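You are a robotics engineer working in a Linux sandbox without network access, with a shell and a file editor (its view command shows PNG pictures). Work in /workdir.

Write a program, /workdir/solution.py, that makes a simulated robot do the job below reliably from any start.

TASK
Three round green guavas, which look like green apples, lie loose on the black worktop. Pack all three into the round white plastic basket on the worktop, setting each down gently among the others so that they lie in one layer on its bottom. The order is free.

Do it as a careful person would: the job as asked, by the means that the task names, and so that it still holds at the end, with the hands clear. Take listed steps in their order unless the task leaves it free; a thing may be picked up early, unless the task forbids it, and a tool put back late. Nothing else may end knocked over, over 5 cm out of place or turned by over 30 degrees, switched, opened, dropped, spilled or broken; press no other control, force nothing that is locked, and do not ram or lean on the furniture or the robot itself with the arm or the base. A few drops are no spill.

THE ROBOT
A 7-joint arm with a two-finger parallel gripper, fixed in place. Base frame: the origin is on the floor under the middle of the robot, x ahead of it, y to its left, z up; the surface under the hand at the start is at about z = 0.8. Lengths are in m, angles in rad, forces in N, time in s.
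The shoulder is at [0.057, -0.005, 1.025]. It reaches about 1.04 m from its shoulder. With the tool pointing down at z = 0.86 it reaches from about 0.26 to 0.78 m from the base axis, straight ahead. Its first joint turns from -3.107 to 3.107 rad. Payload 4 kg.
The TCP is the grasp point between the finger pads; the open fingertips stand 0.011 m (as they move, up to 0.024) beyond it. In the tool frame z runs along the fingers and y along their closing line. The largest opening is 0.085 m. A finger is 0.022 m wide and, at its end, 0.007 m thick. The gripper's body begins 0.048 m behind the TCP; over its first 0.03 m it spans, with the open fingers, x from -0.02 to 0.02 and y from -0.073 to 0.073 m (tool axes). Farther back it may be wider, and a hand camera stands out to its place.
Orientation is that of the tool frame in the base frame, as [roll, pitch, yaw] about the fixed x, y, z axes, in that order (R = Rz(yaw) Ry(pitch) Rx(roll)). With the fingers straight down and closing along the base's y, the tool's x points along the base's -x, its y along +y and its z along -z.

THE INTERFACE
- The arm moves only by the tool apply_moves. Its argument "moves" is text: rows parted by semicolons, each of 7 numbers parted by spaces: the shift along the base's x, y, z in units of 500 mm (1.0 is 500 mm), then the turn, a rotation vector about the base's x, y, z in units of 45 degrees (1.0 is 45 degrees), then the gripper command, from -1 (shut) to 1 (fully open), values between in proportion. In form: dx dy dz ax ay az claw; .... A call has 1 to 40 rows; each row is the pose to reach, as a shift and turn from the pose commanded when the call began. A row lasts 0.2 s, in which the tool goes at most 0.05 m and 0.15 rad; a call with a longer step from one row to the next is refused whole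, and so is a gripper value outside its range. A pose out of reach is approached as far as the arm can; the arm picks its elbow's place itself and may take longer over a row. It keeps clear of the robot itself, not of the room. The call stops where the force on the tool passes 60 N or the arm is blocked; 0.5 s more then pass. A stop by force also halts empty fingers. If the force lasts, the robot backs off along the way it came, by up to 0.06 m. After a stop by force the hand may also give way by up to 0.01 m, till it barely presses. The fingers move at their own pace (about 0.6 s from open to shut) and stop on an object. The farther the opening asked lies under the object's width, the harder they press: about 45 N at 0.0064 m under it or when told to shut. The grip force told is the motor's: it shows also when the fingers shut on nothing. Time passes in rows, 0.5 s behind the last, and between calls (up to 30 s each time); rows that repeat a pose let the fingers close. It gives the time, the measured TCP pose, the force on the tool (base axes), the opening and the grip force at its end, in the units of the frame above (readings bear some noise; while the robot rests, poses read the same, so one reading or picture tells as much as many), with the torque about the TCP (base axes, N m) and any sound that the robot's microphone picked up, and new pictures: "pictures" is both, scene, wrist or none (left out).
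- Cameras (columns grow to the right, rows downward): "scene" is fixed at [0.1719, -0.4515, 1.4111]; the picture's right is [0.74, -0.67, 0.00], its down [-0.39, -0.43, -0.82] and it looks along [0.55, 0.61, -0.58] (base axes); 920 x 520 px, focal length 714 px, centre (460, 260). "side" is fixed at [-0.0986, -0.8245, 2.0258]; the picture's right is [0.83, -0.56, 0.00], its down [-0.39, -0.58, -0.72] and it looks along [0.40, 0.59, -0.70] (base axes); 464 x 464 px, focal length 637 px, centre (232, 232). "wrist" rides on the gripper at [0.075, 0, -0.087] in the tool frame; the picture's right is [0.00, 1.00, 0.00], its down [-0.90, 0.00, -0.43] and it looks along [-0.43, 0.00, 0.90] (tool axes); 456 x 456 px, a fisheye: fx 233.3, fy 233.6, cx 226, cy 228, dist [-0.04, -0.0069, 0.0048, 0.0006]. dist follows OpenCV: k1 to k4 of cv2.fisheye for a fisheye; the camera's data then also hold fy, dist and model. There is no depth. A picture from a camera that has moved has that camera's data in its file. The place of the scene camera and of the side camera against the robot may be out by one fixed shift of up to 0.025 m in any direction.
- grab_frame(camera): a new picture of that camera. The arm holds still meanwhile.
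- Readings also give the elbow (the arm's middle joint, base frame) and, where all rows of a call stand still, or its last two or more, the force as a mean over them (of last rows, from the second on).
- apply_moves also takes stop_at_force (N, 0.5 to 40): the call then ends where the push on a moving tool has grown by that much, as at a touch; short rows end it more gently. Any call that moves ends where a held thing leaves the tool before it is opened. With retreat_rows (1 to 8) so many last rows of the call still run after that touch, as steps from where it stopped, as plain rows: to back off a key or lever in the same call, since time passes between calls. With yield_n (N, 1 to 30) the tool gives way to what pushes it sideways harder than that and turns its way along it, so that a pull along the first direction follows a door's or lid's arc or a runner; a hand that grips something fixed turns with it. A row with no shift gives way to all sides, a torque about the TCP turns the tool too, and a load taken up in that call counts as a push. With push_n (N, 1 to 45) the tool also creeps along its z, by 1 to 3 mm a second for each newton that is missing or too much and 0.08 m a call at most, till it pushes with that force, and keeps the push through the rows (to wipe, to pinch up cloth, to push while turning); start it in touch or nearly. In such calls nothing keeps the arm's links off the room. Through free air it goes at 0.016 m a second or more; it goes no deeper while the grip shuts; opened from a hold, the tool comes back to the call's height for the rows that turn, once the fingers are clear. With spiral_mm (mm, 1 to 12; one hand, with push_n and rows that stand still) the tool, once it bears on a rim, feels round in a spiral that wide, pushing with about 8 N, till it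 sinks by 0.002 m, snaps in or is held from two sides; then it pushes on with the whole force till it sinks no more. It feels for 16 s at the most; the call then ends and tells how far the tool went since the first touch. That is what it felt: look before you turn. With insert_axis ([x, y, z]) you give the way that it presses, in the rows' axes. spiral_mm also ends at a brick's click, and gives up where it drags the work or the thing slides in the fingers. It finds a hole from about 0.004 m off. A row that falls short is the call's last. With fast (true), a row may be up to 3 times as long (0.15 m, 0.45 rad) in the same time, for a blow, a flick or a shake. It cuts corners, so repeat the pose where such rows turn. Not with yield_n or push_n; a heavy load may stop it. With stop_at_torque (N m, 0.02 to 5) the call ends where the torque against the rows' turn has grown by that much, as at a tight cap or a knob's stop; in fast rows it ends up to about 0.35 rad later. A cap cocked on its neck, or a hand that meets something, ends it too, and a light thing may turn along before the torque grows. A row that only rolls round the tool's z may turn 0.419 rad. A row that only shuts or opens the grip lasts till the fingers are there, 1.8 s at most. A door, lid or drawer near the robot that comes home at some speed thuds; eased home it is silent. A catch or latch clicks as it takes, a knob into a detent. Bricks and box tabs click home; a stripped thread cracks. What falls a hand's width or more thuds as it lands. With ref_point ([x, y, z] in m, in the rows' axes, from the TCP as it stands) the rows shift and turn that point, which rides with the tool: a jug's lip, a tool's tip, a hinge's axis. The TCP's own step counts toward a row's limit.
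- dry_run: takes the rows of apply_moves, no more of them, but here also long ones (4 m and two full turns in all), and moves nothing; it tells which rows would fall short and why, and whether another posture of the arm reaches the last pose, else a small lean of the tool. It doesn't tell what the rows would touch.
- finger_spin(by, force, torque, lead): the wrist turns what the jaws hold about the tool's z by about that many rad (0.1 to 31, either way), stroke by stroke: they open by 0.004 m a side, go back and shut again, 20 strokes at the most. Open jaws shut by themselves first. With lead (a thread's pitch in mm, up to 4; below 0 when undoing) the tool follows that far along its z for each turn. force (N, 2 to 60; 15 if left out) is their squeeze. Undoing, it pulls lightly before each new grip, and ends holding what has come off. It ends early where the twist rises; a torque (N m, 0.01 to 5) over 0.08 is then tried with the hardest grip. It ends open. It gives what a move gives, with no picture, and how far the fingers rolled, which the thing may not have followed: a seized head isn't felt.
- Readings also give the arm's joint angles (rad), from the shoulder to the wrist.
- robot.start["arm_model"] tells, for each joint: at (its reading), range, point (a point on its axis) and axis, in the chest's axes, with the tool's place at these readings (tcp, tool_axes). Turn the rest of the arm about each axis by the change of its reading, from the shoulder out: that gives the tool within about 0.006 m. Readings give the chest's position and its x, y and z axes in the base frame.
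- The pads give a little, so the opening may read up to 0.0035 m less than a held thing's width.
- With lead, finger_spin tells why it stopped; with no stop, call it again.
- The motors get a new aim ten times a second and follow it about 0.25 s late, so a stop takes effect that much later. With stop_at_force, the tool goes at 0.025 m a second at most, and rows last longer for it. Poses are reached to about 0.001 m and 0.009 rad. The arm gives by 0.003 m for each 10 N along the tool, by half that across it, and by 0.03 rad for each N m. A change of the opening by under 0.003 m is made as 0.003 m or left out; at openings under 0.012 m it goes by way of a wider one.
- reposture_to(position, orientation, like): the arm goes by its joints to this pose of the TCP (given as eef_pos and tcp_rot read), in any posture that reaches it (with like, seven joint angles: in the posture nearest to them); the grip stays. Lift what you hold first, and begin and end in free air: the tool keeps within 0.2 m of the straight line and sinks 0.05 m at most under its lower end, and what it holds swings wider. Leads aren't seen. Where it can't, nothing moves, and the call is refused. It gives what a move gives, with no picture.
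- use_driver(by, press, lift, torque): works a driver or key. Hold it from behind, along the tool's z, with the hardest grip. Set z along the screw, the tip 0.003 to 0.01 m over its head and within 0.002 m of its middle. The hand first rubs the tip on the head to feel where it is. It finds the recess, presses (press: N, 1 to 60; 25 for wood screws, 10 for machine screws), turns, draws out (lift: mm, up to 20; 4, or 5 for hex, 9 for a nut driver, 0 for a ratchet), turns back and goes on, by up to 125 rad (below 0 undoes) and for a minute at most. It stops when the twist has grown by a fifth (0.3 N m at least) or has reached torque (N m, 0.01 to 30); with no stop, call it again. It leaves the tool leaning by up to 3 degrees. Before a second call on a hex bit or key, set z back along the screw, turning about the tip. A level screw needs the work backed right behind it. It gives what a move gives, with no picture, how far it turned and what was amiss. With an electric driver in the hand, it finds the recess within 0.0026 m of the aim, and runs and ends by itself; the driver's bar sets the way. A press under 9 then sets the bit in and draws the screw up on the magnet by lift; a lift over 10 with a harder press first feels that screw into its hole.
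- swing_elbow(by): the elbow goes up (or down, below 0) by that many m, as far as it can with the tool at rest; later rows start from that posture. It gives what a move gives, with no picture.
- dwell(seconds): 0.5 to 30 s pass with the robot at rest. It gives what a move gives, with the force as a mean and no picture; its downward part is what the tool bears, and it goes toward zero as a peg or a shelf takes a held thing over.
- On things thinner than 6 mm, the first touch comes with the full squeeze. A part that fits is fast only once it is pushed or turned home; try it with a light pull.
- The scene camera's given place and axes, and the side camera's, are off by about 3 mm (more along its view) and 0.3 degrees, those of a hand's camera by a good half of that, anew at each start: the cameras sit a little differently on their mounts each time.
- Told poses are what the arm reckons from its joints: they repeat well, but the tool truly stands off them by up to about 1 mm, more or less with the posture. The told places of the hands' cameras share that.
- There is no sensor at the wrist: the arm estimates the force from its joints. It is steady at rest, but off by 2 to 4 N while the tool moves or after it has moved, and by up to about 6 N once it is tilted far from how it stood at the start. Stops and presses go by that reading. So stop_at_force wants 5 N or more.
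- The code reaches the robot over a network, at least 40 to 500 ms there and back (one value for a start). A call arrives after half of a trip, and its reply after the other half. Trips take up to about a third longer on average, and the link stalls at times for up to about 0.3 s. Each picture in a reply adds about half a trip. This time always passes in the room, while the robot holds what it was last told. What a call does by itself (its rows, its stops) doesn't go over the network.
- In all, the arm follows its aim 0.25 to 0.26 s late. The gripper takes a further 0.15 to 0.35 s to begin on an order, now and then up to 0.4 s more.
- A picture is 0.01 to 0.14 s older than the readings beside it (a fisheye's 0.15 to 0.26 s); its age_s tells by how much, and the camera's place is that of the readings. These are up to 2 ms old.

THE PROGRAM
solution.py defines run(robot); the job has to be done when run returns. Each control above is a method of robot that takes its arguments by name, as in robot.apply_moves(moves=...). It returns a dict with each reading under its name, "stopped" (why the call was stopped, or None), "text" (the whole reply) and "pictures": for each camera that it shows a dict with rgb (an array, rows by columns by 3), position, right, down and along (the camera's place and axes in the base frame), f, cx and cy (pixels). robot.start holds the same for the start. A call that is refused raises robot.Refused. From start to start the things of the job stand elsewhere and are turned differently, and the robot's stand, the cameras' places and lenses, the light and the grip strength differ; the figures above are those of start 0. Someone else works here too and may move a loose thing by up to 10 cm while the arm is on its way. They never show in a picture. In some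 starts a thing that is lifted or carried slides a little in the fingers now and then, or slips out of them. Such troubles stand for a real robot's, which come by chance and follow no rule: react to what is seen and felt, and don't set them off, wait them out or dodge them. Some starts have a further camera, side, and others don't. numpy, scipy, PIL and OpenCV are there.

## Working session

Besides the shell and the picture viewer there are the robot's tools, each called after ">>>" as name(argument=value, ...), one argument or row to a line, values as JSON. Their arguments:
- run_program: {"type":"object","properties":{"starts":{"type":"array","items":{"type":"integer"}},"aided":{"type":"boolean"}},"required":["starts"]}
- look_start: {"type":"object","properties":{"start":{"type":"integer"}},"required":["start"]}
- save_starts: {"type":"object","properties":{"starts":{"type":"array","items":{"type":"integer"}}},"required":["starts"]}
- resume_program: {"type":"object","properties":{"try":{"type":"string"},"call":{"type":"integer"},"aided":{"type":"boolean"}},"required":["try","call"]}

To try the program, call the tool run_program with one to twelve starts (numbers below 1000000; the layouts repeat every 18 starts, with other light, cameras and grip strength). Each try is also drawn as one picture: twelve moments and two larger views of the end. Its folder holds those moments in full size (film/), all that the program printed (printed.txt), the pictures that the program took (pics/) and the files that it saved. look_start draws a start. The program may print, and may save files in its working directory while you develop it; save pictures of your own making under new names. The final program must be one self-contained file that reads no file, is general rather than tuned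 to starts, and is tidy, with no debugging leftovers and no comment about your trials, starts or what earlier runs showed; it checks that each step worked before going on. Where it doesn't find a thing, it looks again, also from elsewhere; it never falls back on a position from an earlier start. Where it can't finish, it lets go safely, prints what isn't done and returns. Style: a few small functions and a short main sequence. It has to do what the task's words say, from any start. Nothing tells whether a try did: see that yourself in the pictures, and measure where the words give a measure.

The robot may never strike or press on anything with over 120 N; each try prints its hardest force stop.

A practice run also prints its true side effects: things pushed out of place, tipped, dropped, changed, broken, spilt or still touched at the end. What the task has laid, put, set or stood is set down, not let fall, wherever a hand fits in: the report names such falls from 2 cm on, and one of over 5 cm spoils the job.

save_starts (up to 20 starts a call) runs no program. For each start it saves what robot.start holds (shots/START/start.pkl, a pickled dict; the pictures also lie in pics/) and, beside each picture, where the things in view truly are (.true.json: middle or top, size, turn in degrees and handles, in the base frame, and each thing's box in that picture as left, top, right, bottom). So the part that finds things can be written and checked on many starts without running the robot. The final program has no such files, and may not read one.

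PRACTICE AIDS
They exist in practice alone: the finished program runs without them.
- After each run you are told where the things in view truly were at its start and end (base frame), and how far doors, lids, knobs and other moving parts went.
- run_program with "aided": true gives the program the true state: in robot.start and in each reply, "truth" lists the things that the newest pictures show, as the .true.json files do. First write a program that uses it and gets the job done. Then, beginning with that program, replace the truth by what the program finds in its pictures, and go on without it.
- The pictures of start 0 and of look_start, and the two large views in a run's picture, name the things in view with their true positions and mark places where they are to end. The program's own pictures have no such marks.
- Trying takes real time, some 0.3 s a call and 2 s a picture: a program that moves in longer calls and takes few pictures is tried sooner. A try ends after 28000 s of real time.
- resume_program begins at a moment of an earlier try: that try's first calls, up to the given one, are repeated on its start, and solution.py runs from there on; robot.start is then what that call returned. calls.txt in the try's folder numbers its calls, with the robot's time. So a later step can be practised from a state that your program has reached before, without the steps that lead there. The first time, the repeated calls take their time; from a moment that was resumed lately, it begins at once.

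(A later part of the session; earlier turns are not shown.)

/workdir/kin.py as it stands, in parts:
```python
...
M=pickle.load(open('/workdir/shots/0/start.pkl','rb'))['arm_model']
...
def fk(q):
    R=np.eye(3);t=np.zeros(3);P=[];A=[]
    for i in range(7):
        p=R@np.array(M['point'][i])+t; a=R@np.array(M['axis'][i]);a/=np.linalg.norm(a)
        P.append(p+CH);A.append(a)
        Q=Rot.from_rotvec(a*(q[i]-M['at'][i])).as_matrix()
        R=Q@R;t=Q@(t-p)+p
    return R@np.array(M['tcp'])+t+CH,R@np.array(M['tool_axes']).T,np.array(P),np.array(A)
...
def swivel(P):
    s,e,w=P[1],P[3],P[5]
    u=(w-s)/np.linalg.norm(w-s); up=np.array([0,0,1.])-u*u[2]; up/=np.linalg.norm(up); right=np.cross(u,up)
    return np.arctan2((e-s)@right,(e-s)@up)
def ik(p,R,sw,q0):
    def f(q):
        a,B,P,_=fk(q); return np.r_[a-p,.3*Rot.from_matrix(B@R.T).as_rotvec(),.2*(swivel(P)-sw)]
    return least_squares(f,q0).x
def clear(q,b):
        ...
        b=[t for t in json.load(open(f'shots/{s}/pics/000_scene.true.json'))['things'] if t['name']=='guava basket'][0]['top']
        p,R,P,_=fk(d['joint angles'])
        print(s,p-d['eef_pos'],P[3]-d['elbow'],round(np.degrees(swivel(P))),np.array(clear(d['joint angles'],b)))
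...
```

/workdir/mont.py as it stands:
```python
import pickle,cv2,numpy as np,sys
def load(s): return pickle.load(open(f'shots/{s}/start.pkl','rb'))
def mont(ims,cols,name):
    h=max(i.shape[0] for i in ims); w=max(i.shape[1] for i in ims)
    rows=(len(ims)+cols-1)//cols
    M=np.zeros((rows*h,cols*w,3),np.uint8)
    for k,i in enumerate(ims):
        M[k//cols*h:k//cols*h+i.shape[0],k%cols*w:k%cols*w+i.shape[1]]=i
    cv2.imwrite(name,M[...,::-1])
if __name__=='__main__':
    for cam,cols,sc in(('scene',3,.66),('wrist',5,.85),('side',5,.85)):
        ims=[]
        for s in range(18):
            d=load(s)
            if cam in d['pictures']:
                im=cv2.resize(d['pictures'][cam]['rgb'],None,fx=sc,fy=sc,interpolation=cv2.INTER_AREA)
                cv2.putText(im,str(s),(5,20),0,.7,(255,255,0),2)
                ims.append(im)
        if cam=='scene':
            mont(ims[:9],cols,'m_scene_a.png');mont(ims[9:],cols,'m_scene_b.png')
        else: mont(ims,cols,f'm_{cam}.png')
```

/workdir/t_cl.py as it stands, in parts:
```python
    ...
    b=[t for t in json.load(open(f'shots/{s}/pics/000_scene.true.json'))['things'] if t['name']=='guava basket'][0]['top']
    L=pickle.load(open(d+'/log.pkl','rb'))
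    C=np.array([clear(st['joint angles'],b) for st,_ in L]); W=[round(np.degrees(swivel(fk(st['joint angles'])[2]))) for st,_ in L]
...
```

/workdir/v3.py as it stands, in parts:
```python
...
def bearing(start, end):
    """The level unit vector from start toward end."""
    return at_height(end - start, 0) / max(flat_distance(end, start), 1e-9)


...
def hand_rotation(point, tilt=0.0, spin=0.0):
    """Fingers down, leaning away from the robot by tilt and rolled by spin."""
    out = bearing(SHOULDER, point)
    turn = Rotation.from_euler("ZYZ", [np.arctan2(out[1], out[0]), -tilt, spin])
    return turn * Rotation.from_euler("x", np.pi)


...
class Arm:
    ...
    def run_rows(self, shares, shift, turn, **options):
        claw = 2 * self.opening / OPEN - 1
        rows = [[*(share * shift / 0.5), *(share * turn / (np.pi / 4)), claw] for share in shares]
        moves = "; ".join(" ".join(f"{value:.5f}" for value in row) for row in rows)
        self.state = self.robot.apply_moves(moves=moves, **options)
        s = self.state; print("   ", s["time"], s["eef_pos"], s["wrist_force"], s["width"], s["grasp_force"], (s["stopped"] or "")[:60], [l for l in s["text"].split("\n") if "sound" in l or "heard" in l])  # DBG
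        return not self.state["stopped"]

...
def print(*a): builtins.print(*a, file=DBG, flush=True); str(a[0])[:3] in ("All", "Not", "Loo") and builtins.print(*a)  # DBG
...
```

>>> run_program(
  starts=[4],
  aided=true,
)

```text
start 4: the program ran to its end; ended at 78 s after 21 calls; force stops 0; side effects: none; picture: runs/015_start4/film.png
truly, at the start (base frame, m): guava middle [0.526, -0.195, 0.835], turned -139.0 degrees; guava basket top [0.735, 0.035, 0.804], turned -135.0 degrees; guava middle [0.439, 0.06, 0.833], turned -141.0 degrees; guava middle [0.287, 0.181, 0.835], turned 100.0 degrees; hob plus key middle [0.301, 0.322, 0.806], slid to -0.0 (shut 0.0, open 0.002); hob power key middle [0.258, 0.364, 0.806], slid to -0.0 (shut 0.0, open 0.002); hob minus key middle [0.216, 0.407, 0.806], slid to -0.0 (shut 0.0, open 0.002); second ring key middle [0.385, 0.237, 0.806], slid to -0.0 (shut 0.0, open 0.002); kettle switch middle [0.285, 0.603, 0.844], turned to 0.0 degrees (shut 0.0, open 14.0); first ring key middle [0.131, 0.491, 0.806], slid to -0.0 (shut 0.0, open 0.002); glass kettle middle [0.294, 0.679, 0.929], turned -97.0 degrees; kettle lid middle [0.298, 0.708, 1.039], turned to -0.0 degrees (shut 0.0, open 82.0); bag of greens middle [0.689, 0.31, 0.893]; kettle base middle [0.298, 0.713, 0.817], turned -97.0 degrees
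truly, at the end (base frame, m): guava middle [0.526, -0.195, 0.835], turned -139.0 degrees; guava basket top [0.735, 0.035, 0.804], turned -135.0 degrees; guava middle [0.439, 0.06, 0.833], turned -141.0 degrees; guava middle [0.287, 0.181, 0.835], turned 100.0 degrees; plastic basket middle [0.735, 0.035, 0.83], turned -135.0 degrees; salt jar lid middle [0.902, -0.071, 0.944], turned -60.0 degrees; pepper jar lid middle [0.829, -0.153, 0.944], turned -100.0 degrees; salt jar middle [0.902, -0.071, 0.874], turned -60.0 degrees; pepper jar middle [0.829, -0.153, 0.874], turned -100.0 degrees; sugar jar lid middle [0.877, 0.148, 0.944], turned -85.0 degrees; sugar jar middle [0.877, 0.148, 0.874], turned -85.0 degrees; fish sauce bottle middle [0.948, 0.064, 0.934], turned -95.0 degrees; sealed still water bottle middle [0.983, -0.028, 0.935], turned -95.0 degrees; fish sauce bottle cap middle [0.948, 0.064, 1.063], turned -95.0 degrees; sealed rice vinegar bottle middle [0.981, -0.125, 0.925], turned -115.0 degrees; fried shallots jar middle [0.868, 0.252, 0.88], turned -75.0 degrees
truly, parts that move: hob plus key slides from 0 (shut) to 2 (open) mm: -0 at the start, -0 to -0 on the way, -0 at the end; hob power key slides from 0 (shut) to 2 (open) mm: -0 at the start, -0 to -0 on the way, -0 at the end; hob minus key slides from 0 (shut) to 2 (open) mm: -0 at the start, -0 to -0 on the way, -0 at the end; second ring key slides from 0 (shut) to 2 (open) mm: -0 at the start, -0 to -0 on the way, -0 at the end; kettle switch turns from 0 (shut) to 14 (open) degrees: 0 at the start, 0 to 0 on the way, 0 at the end; first ring key slides from 0 (shut) to 2 (open) mm: -0 at the start, -0 to -0 on the way, -0 at the end; kettle lid turns from 0 (shut) to 82 (open) degrees: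 -0 at the start, -0 to -0 on the way, -0 at the end
```

```bash
cd /workdir && cp v3.py solution.py; cat > t_sw.py <<'E'
import pickle,sys
from kin import *
np.set_printoptions(precision=2,suppress=True,linewidth=200)
for t,st in pickle.load(open(sys.argv[1]+'/log.pkl','rb')):
    q=st['joint angles']; print('%-10s'%t,st['time'],np.array(st['elbow']),np.array(q),np.round(clear(q,(.735,.035)),3),round(np.degrees(swivel(fk(q)[2]))),st['wrist_force'], st['text'][:150].replace('\n','|') if 'swing' in t else '')
E
python t_sw.py runs/015_start4
```

```text
home       15.7 [ 0.12 -0.1   1.43] [-0.91  0.29 -0.89  2.02  0.28  0.96 -0.3 ] [0.1  0.15] 16 [1.5, 1.6, 0.4] 
look1      18.4 [ 0.14 -0.08  1.43] [-0.76  0.28 -0.82  2.02  0.49  0.52 -0.45] [0.07 0.13] 14 [0.8, 0.4, 0.7] 
rest       19.8 [ 0.14 -0.08  1.43] [-0.76  0.28 -0.82  2.02  0.49  0.52 -0.45] [0.07 0.13] 14 [0.7, 0.4, 0.7] 
dwell      25.6 [ 0.14 -0.08  1.43] [-0.76  0.28 -0.82  2.02  0.49  0.52 -0.45] [0.07 0.13] 14 [0.8, 0.3, 0.8] 
swing -0.1 28.4 [ 0.19 -0.26  1.33] [-1.07  0.78 -1.63  2.01  1.24  1.06 -1.11] [0.07 0.15] 57 [1.6, 0.2, 0.2] time: 28.4|eef_pos: [0.5199, -0.0392, 0.9695]|tcp_rot: [-3.14, -0.452, -0.084]|wrist_force: [1.6, 0.2, 0.2]|torque: [-0.01, 0.12, 0.1]|width: 0.0852|g
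dwell      34.2 [ 0.19 -0.26  1.33] [-1.07  0.78 -1.63  2.01  1.24  1.06 -1.11] [0.07 0.15] 56 [1.5, 0.1, 0.1] 
a          36.5 [ 0.29 -0.23  1.3 ] [-0.75  0.89 -1.48  1.79  1.29  1.09 -1.01] [0.03 0.15] 59 [0.4, -0.5, 0.0] 
basket     38.3 [ 0.33 -0.21  1.27] [-0.64  0.95 -1.41  1.58  1.3   1.13 -0.9 ] [0.04 0.18] 61 [-0.6, -0.4, 1.0] 
slot       42.5 [ 0.42 -0.14  1.19] [-0.33  1.18 -1.43  1.04  1.33  1.4   0.6 ] [0.09 0.24] 74 [0.5, -0.4, -1.8] 
basket     46.8 [ 0.33 -0.21  1.27] [-0.64  0.96 -1.41  1.59  1.31  1.13 -0.9 ] [0.04 0.18] 61 [1.6, 0.1, -1.0] 
look1      49.6 [ 0.19 -0.26  1.33] [-1.07  0.77 -1.62  2.01  1.23  1.06 -1.1 ] [0.07 0.15] 56 [0.9, -0.4, 0.7] 
look2      53.5 [ 0.3  -0.13  1.34] [-0.46  0.74 -1.62  2.1   1.08  1.06 -1.08] [0.08 0.1 ] 53 [1.4, 0.4, 1.2] 
near       56.3 [ 0.29 -0.15  1.34] [-0.54  0.73 -1.81  2.27  0.76  1.2  -1.05] [0.12 0.12] 56 [1.1, 1.0, 0.7] 
nearer     58.1 [ 0.28 -0.15  1.35] [-0.55  0.69 -2.    2.4   0.68  1.17 -1.07] [0.15 0.14] 55 [0.3, -0.5, 0.3] 
beside     62.6 [ 0.33 -0.19  1.28] [-0.58  0.92 -1.49  1.79  1.11  1.26 -0.95] [0.03 0.14] 61 [0.7, -0.3, -0.5] 
swing -0.15 64.8 [ 0.41 -0.21  1.13] [-0.49  1.33 -1.95  1.8   1.43  1.8  -1.14] [0.03 0.14] 98 [1.4, 0.2, -1.2] time: 64.8|eef_pos: [0.52, 0.1007, 0.9245]|tcp_rot: [3.139, -0.196, 0.215]|wrist_force: [1.4, 0.2, -1.2]|torque: [-0.05, 0.17, -0.02]|width: 0.0852|gr
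a          67.2 [ 0.37 -0.26  1.15] [-0.68  1.29 -1.93  1.8   1.62  1.64 -1.1 ] [0.03 0.16] 95 [0.6, 0.2, 1.7] 
slot       71.5 [ 0.44 -0.14  1.13] [-0.32  1.34 -1.77  1.05  1.65  1.61  0.58] [0.11 0.24] 95 [-0.3, 0.7, -1.9] 
slot       78.3 [ 0.43 -0.19  1.12] [-0.44  1.36 -1.8   1.07  1.67  1.64 -1.84] [0.13 0.27] 97 [2.0, 0.4, 0.3] 
```

```bash
cd /workdir && python - <<'E'
import json,glob
seen=set()
for f in sorted(glob.glob('shots/*/pics/*.true.json')):
    for t in json.load(open(f))['things']:
        if ('onion' in t['name'] or 'hood' in t['name']) and len(seen)<14:
            k=(t['name'],str(t.get('centre')),f[-14:])
            if k not in seen: seen.add(k); print(f,t)
E
ls shots/*/pics/000_side.png | tr '\n' ' ' | sed 's#shots/##g;s#/pics/000_side.png##g'
```

```text
shots/0/pics/000_scene.true.json {'name': 'bag of dried onions', 'centre': [0.587, 0.124, 1.46], 'size': [0.156, 0.136, 0.291], 'yaw': -135.0, 'tilt': 2, 'foot_top_z': [1.313, 1.608]}
shots/0/pics/000_side.true.json {'name': 'bag of dried onions', 'centre': [0.587, 0.124, 1.46], 'size': [0.156, 0.136, 0.291], 'yaw': -135.0, 'tilt': 2, 'foot_top_z': [1.313, 1.608], 'box': [218, 0, 285, 90]}
shots/0/pics/000_wrist.true.json {'name': 'bag of dried onions', 'centre': [0.587, 0.124, 1.46], 'size': [0.156, 0.136, 0.291], 'yaw': -135.0, 'tilt': 2, 'foot_top_z': [1.313, 1.608]}
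shots/1/pics/000_scene.true.json {'name': 'bag of dried onions', 'centre': [0.516, 0.124, 1.46], 'size': [0.156, 0.136, 0.291], 'yaw': -135.0, 'tilt': 2, 'foot_top_z': [1.313, 1.608]}
shots/1/pics/000_scene.true.json {'name': 'hood visor', 'centre': [0.198, 0.353, 1.437], 'handles': [[0.198, 0.354, 1.418]], 'moves': 'turns', 'axis': [-0.71, 0.71, 0.0], 'pivot': [0.198, 0.354, 1.46], 'now': -0.0, 'shut_open': [0.0, 70.0]}
shots/1/pics/000_side.true.json {'name': 'bag of dried onions', 'centre': [0.516, 0.124, 1.46], 'size': [0.156, 0.136, 0.291], 'yaw': -135.0, 'tilt': 2, 'foot_top_z': [1.313, 1.608], 'box': [76, 0, 179, 119]}
shots/1/pics/000_side.true.json {'name': 'hood visor', 'centre': [0.198, 0.353, 1.437], 'handles': [[0.198, 0.354, 1.418]], 'moves': 'turns', 'axis': [-0.71, 0.71, 0.0], 'pivot': [0.198, 0.354, 1.46], 'now': -0.0, 'shut_open': [0.0, 70.0], 'box': [105, 130, 126, 161]}
shots/1/pics/000_wrist.true.json {'name': 'bag of dried onions', 'centre': [0.516, 0.124, 1.46], 'size': [0.156, 0.136, 0.291], 'yaw': -135.0, 'tilt': 2, 'foot_top_z': [1.313, 1.608]}
shots/1/pics/000_wrist.true.json {'name': 'hood visor', 'centre': [0.198, 0.353, 1.437], 'handles': [[0.198, 0.354, 1.418]], 'moves': 'turns', 'axis': [-0.71, 0.71, 0.0], 'pivot': [0.198, 0.354, 1.46], 'now': -0.0, 'shut_open': [0.0, 70.0]}
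shots/10/pics/000_scene.true.json {'name': 'bag of dried onions', 'centre': [0.481, 0.088, 1.46], 'size': [0.156, 0.136, 0.291], 'yaw': -135.0, 'tilt': 2, 'foot_top_z': [1.313, 1.608]}
shots/10/pics/000_side.true.json {'name': 'bag of dried onions', 'centre': [0.481, 0.088, 1.46], 'size': [0.156, 0.136, 0.291], 'yaw': -135.0, 'tilt': 2, 'foot_top_z': [1.313, 1.608], 'box': [230, 0, 299, 104]}
shots/10/pics/000_wrist.true.json {'name': 'bag of dried onions', 'centre': [0.481, 0.088, 1.46], 'size': [0.156, 0.136, 0.291], 'yaw': -135.0, 'tilt': 2, 'foot_top_z': [1.313, 1.608]}
shots/12/pics/000_scene.true.json {'name': 'bag of dried onions', 'centre': [0.481, 0.159, 1.46], 'size': [0.156, 0.136, 0.291], 'yaw': -135.0, 'tilt': 2, 'foot_top_z': [1.313, 1.608], 'box': [471, 0, 557, 36]}
shots/12/pics/000_side.true.json {'name': 'bag of dried onions', 'centre': [0.481, 0.159, 1.46], 'size': [0.156, 0.136, 0.291], 'yaw': -135.0, 'tilt': 2, 'foot_top_z': [1.313, 1.608], 'box': [165, 0, 304, 99]}
0 1 10 11 12 13 14 15 16 17 18 19 2 20 21 22 23 24 25 26 27 28 29 3 30 31 32 33 34 35 36 37 4 5 6 7 8 9 
```

```bash
cd /workdir && python - <<'E'
import cv2,json,glob,numpy as np
from mont import *
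ims=[cv2.resize(load(s)['pictures']['side']['rgb'],None,fx=1.3,fy=1.3) for s in (4,10,12)]
mont(ims,3,'t.png')
allt={}
for s in range(18):
    for f in glob.glob(f'shots/{s}/pics/*.true.json'):
        T=json.load(open(f))['things']
        b=[t for t in json.load(open(f'shots/{s}/pics/000_scene.true.json'))['things'] if t['name']=='guava basket'][0]['top']
        for t in T:
            c=t.get('centre',t.get('top'))
            if c and c[2]>0.95: allt[t['name']]=(np.round(np.array(c)-[b[0]-.735,b[1]-.035,0],2).tolist(),t.get('size'))
for k,v in allt.items(): print(k,v)
print(sorted({tuple([t for t in json.load(open(f'shots/{s}/pics/000_scene.true.json'))['things'] if t['name']=='guava basket'][0]['top'][:2]) for s in range(38)}))
print([np.round(load(s)['pictures']['scene']['position'],2).tolist() for s in range(18)])
E
```

```text
bag of dried onions ([0.48, 0.09, 1.46], [0.156, 0.136, 0.291])
hood visor ([0.16, 0.32, 1.44], None)
kettle lid ([0.3, 0.71, 1.04], None)
flask carrying handle ([0.72, -0.38, 1.03], None)
tap spout ([0.5, -0.7, 1.05], None)
vacuum flask ([0.78, -0.4, 0.97], [0.132, 0.168, 0.345])
lid ([0.55, -0.79, 0.97], [0.03, 0.03, 0.016])
[(0.735, 0.035), (0.735, 0.106), (0.771, 0.071), (0.806, 0.036), (0.806, 0.106), (0.841, 0.071)]
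[[0.17, -0.45, 1.41], [0.27, -0.36, 1.6], [0.28, -0.37, 1.58], [0.11, -0.46, 1.5], [0.12, -0.34, 1.6], [0.16, -0.51, 1.45], [-0.12, -0.69, 1.57], [0.06, -0.33, 1.57], [-0.25, -0.6, 1.69], [0.52, -0.08, 1.7], [0.14, -0.36, 1.56], [0.11, -0.49, 1.49], [-0.03, -0.59, 1.74], [0.17, -0.4, 1.52], [-0.14, 0.76, 1.54], [0.11, -0.37, 1.5], [0.13, -0.43, 1.48], [0.16, -0.54, 1.32]]
```

View /workdir/t.png

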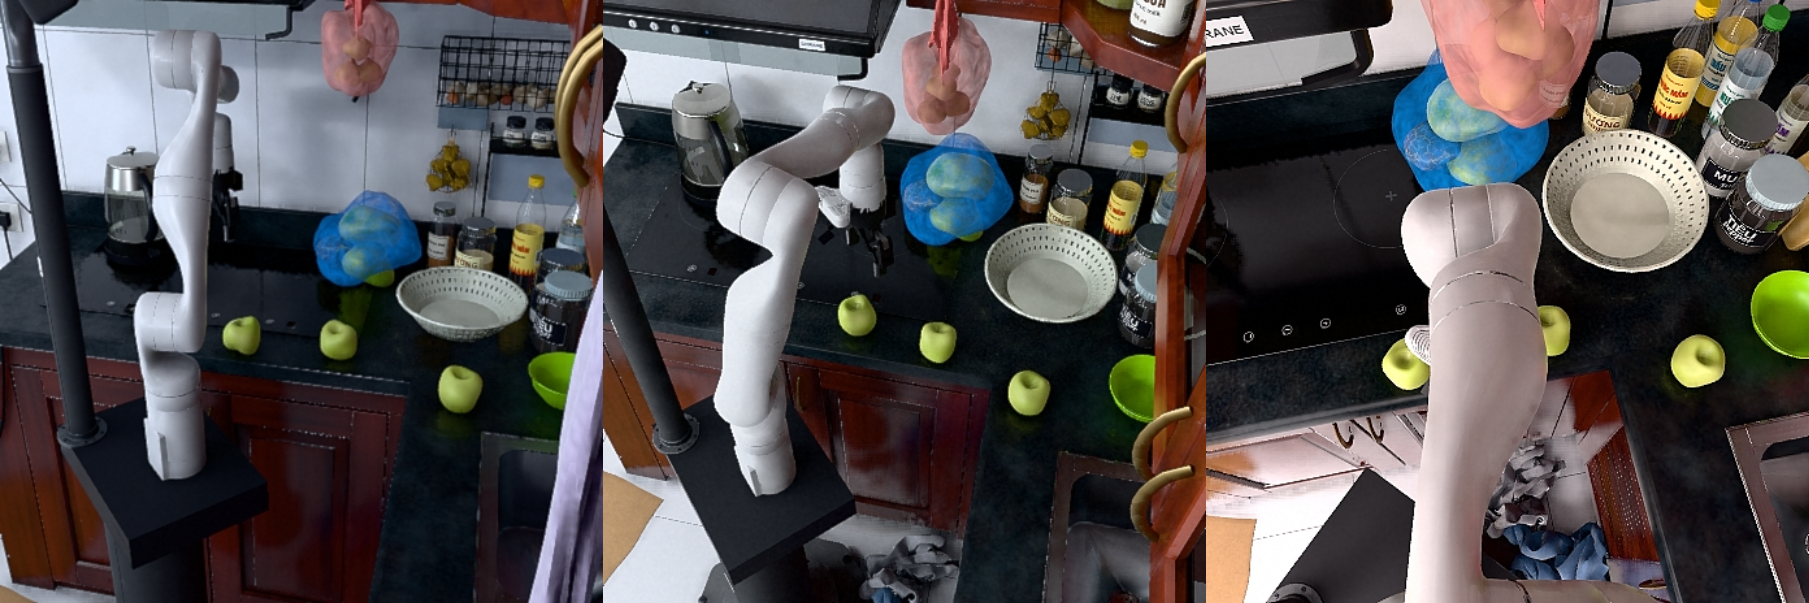

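```bash
cd /workdir && python - <<'E'
import cv2,json,glob,numpy as np
from mont import *
ims=[]
for s in range(18):
    c=load(s)['pictures']['side']; im=cv2.resize(c['rgb'],None,fx=.66,fy=.66,interpolation=cv2.INTER_AREA)
    cv2.putText(im,str(s),(5,20),0,.7,(255,255,0),2); ims.append(im)
    print(s,np.round(c['position'],2).tolist(),end=' ')
mont(ims,6,'t.png')
E
```

```text
0 [-0.1, -0.82, 2.03] 1 [-0.01, 0.16, 2.05] 2 [0.53, -0.13, 2.08] 3 [0.48, -0.07, 1.78] 4 [-0.37, -1.07, 1.71] 5 [-0.17, 0.79, 1.58] 6 [-0.57, -1.31, 2.04] 7 [-0.5, -0.94, 1.72] 8 [-0.75, -1.11, 2.24] 9 [0.26, 0.78, 1.09] 10 [-0.14, -0.75, 2.13] 11 [0.46, 0.07, 1.78] 12 [0.19, -0.04, 1.7] 13 [0.03, 0.75, 1.39] 14 [0.37, -0.14, 2.07] 15 [-0.59, -1.34, 1.96] 16 [-0.03, -0.69, 2.22] 17 [-0.15, 0.82, 1.49] 
```

View /workdir/t.png

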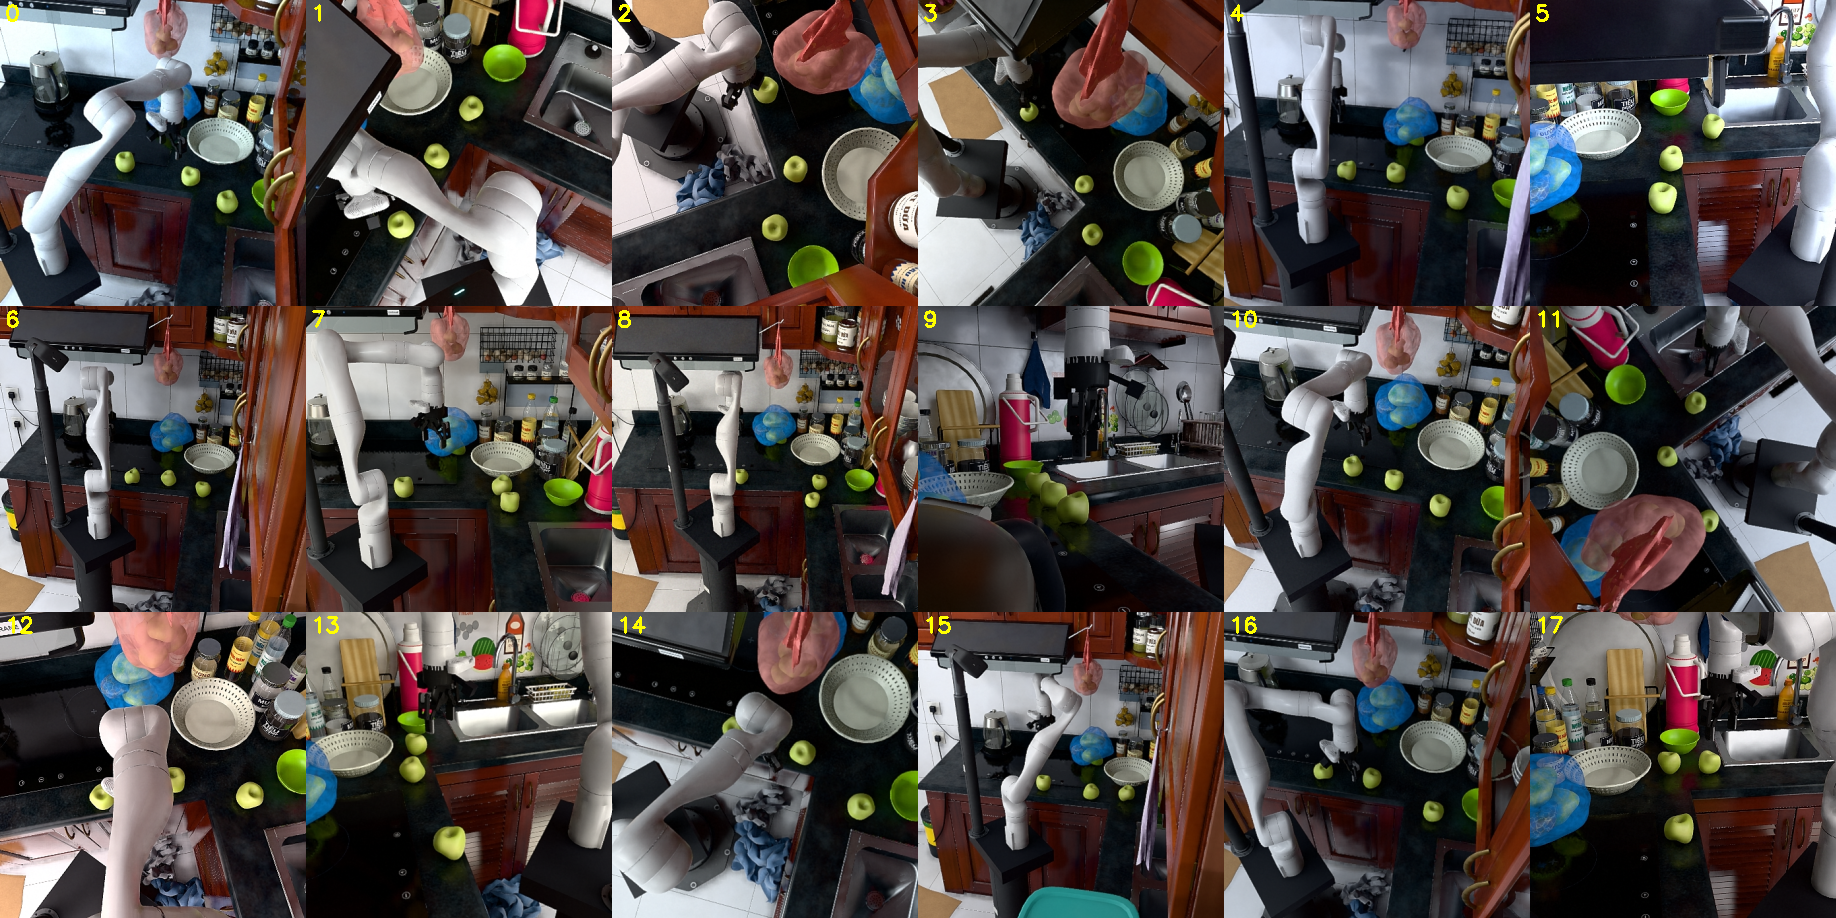

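```bash
cd /workdir && cat > t_k.py <<'E'
from kin import *
import v3
np.set_printoptions(precision=3,suppress=True,linewidth=200)
print(M['range'])
def cl(q,b):
    p,R,P,_=fk(q)
    pts=np.vstack([np.linspace(P[1],P[3],12),np.linspace(P[3],P[5],16),np.linspace(P[5],P[6],6)])
    o=np.array([b[0]-.255,b[1]+.053])
    return (np.hypot(np.maximum(np.linalg.norm(pts[:,:2]-o,axis=1)-.075,0),np.maximum(1.313-pts[:,2],0))-.048).min()
B=(.735,.035)
for sw in (15,45,60,70,80):
    q=np.array([-.9,.4,-1,2,.4,1,-.3]); out=[]
    for p,t in(((.38,-.06,.94),0),((.52,-.04,.97),.45),((.39,.21,.94),.3),((.45,.11,.925),0),((.54,.09,.925),.2),((.6,.03,.955),.45),((.664,.033,.955),.45),((.75,.08,.925),.3)):
        p=np.array(p); q=ik(p,v3.hand_rotation(p,t).as_matrix(),np.radians(sw),q); out.append(cl(q,B))
        if len(out)==1: e=fk(q)[2][3]; q0=q
    print(sw,e,q0,np.array(out))
def track(q,p1,R1,b,n=25):
    p0,R0,_,_=fk(q); w=Rot.from_matrix(R1@R0.T).as_rotvec(); m=9
    for u in np.linspace(0,1,n)[1:]:
        for _ in range(2):
            p,R,P,A=fk(q); e=np.r_[p0+u*(p1-p0)-p,Rot.from_matrix(Rot.from_rotvec(u*w).as_matrix()@R0@R.T).as_rotvec()]
            J=np.vstack([np.cross(A,p-P).T,A.T]); q=q+np.linalg.pinv(J)@e
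        m=min(m,cl(q,b))
    return q,m
for s in range(38):
    d=pickle.load(open(f'shots/{s}/start.pkl','rb'))
    b=[t for t in json.load(open(f'shots/{s}/pics/000_scene.true.json'))['things'] if t['name']=='guava basket'][0]['top']
    q0=np.array(d['joint angles']); p,R,P,_=fk(q0)
    q,m1=track(q0,np.r_[p[:2],.94],R,b,8)
    sw=(v3.hand_rotation(v3.HOME)*v3.hand_rotation(p).inv()).as_matrix()
    _,m2=track(q,v3.HOME,sw@R,b)
    pin=v3.SHOULDER+.32*v3.bearing(v3.SHOULDER,p); pin[2]=.94
    q3,m3=track(q,pin,R,b); _,m4=track(q3,v3.HOME,sw@R,b)
    if min(m1,m2)<.06: print(s,p,round(np.degrees(swivel(P))),np.array([cl(q0,b),m1,m2]),'radial first',np.array([m3,m4]))
E
python t_k.py
```

```text
[[-3.05433, 3.05433], [-2.19911, 2.19911], [-3.05433, 3.05433], [0.03491, 2.53073], [-3.05433, 3.05433], [-2.04204, 2.04204], [-3.05433, 3.05433]]
15 [ 0.125 -0.094  1.43 ] [-0.899  0.285 -0.869  2.018  0.266  0.954 -0.291] [ 0.074  0.051  0.081 -0.013 -0.015  0.006 -0.011 -0.018]
45 [ 0.144 -0.232  1.366] [-1.178  0.64  -1.495  2.012  0.7    1.178 -0.796] [0.074 0.051 0.063 0.002 0.009 0.022 0.019 0.03 ]
60 [ 0.17  -0.284  1.315] [-1.162  0.824 -1.67   2.012  0.847  1.345 -0.988] [0.074 0.051 0.055 0.015 0.023 0.028 0.029 0.053]
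70 [ 0.192 -0.311  1.276] [-1.13   0.945 -1.775  2.012  0.924  1.469 -1.099] [0.074 0.051 0.053 0.026 0.033 0.031 0.031 0.066]
80 [ 0.218 -0.329  1.235] [-1.086  1.062 -1.876  2.013  0.985  1.6   -1.201] [0.074 0.051 0.055 0.03  0.037 0.031 0.031 0.075]
0 [0.543 0.012 1.013] 31 [-0.003 -0.003  0.033] radial first [0.031 0.127]
1 [0.334 0.26  1.049] 2 [0.104 0.104 0.059] radial first [0.115 0.079]
2 [0.365 0.095 1.083] 56 [0.032 0.032 0.054] radial first [0.053 0.054]
4 [0.361 0.406 0.962] 3 [0.153 0.152 0.021] radial first [0.152 0.049]
7 [0.372 0.058 1.045] -39 [-0.011 -0.011  0.026] radial first [0.024 0.025]
8 [0.426 0.35  0.962] 5 [0.091 0.09  0.007] radial first [0.091 0.042]
9 [0.384 0.252 0.998] 7 [0.061 0.061 0.038] radial first [0.072 0.073]
10 [0.356 0.125 1.046] 18 [0.007 0.007 0.029] radial first [0.034 0.03 ]
12 [0.359 0.115 0.984] 20 [0.01  0.012 0.037] radial first [0.036 0.037]
13 [0.444 0.119 1.037] 12 [-0.009 -0.009  0.03 ] radial first [0.028 0.09 ]
14 [0.458 0.033 0.987] 21 [-0.011 -0.008  0.026] radial first [0.025 0.078]
15 [0.386 0.285 1.047] 48 [0.042 0.031 0.032] radial first [0.033 0.077]
16 [0.369 0.071 1.011] -52 [0.033 0.033 0.057] radial first [0.053 0.054]
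17 [0.375 0.036 1.073] -51 [0.044 0.044 0.065] radial first [0.061 0.063]
18 [0.444 0.12  1.047] 28 [0.018 0.018 0.046] radial first [0.046 0.112]
20 [0.363 0.251 1.021] 5 [0.075 0.075 0.047] radial first [0.088 0.075]
21 [ 0.46  -0.014  1.018] 58 [0.026 0.026 0.052] radial first [0.051 0.087]
22 [ 0.535 -0.099  0.989] -24 [0.012 0.008 0.01 ] radial first [0.01  0.071]
23 [0.379 0.353 0.963] 4 [0.126 0.126 0.04 ] radial first [0.127 0.083]
26 [0.415 0.139 0.964] 20 [-0.019 -0.016 -0.004] radial first [-0.003  0.029]
27 [0.409 0.208 1.084] 65 [ 0.001 -0.004  0.021] radial first [0.021 0.066]
28 [0.376 0.026 1.03 ] 55 [-0.001 -0.001  0.032] radial first [0.029 0.03 ]
30 [0.502 0.062 0.999] 26 [-0.023 -0.02   0.018] radial first [0.016 0.056]
33 [0.337 0.301 0.985] 3 [0.127 0.127 0.056] radial first [0.131 0.083]
34 [0.375 0.369 1.006] 1 [0.141 0.141 0.042] radial first [0.141 0.085]
36 [0.448 0.101 1.054] 29 [0.017 0.016 0.045] radial first [0.045 0.111]
```

```bash
cd /workdir && grep -n -A14 "CYCLE \[0.3014" runs/014_start8/dbg.txt | cut -c1-200; grep -B1 "CYCLE \[0.3014" runs/014_start8/dbg.txt; python - <<'E'
import pickle,cv2,numpy as np
from mont import mont
L=pickle.load(open('runs/014_start8/log.pkl','rb'))
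idx=[k for k,(s,c) in enumerate(L) if s['width']>.08 and s['eef_pos'][2]<.905]
ims=[]
for k in (idx[2],idx[2]+1,idx[2]+2,idx[2]+3,idx[0],idx[0]+1,idx[0]+2,idx[0]+3):
    s,c=L[k]; print(k,s['time'],s['eef_pos'],s['width'],s['grasp_force']); ims.append(c['rgb'])
mont(ims,4,'t.png')
E
```

```text
88:CYCLE [0.3014 0.1596 0.834 ] w 74.2 dir 103
89-    157.3 [0.302, 0.1599, 0.8987] [1.4, 0.4, 1.1] 0.0851 0.1  []
90-    161.6 [0.3009, 0.159, 0.8347] [1.3, 0.1, 3.3] 0.0851 0.0  []
91-ask 0.06467924357253708
92-    163.4 [0.3006, 0.1589, 0.8346] [1.0, -2.0, 1.2] 0.0688 0.1 stopped in row 3: the held thing left the tool; the commande []
93-ask 0.06467924357253708
94-    164.7 [0.3007, 0.159, 0.8347] [1.0, -1.5, 1.0] 0.0653 0.7  []
95-ask 0.057929243572537086
96-    166.4 [0.3003, 0.1591, 0.8354] [0.4, -1.8, 3.4] 0.0608 12.4  []
97-    167.6 [0.3004, 0.1586, 0.8469] [1.7, -1.6, -1.1] 0.0608 12.1  []
98-    171.2 [0.5503, 0.0892, 0.9243] [1.5, -1.9, -0.5] 0.0608 11.6  []
99-    173.3 [0.6082, 0.0292, 0.955] [2.9, -1.6, -1.8] 0.0608 12.0  []
100-  basket [0.7396 0.0372 0.86  ] 0.7166666666666667
101-  slot [-0.038   0.0276 -0.02  ] point [-0.0455  0.0269 -0.02  ] tilt 0.30 spin -29 room 0.0119 [array([-0.0072, -0.0436, -0.024 ]), array([ 0.0385,  0.023 , -0.024 ])]
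102-    175.9 [0.6945, 0.0648, 0.9252] [2.4, -0.6, -0.9] 0.0608 11.7  []
  widths [77.5, 76.3, 75.1, 74.9, 74.7, 75.0, 74.5, 74.2, 75.0, 75.9, 76.2, 76.1, 74.7, 74.7, 75.9, 77.1, 77.8, 78.0]
CYCLE [0.3014 0.1596 0.834 ] w 74.2 dir 103
39 157.3 [0.302, 0.1599, 0.8987] 0.0851 0.1
40 173.3 [0.6082, 0.0292, 0.955] 0.0608 12.0
41 175.9 [0.6945, 0.0648, 0.9252] 0.0608 11.7
42 187.6 [0.6686, 0.0328, 0.9552] 0.0851 0.1
11 44.0 [0.5614, -0.149, 0.8992] 0.0851 0.0
12 56.3 [0.6087, 0.0297, 0.9558] 0.0664 9.0
13 59.8 [0.7571, -0.0037, 0.9246] 0.0664 9.0
14 73.2 [0.6689, 0.0327, 0.9542] 0.0848 0.0
```

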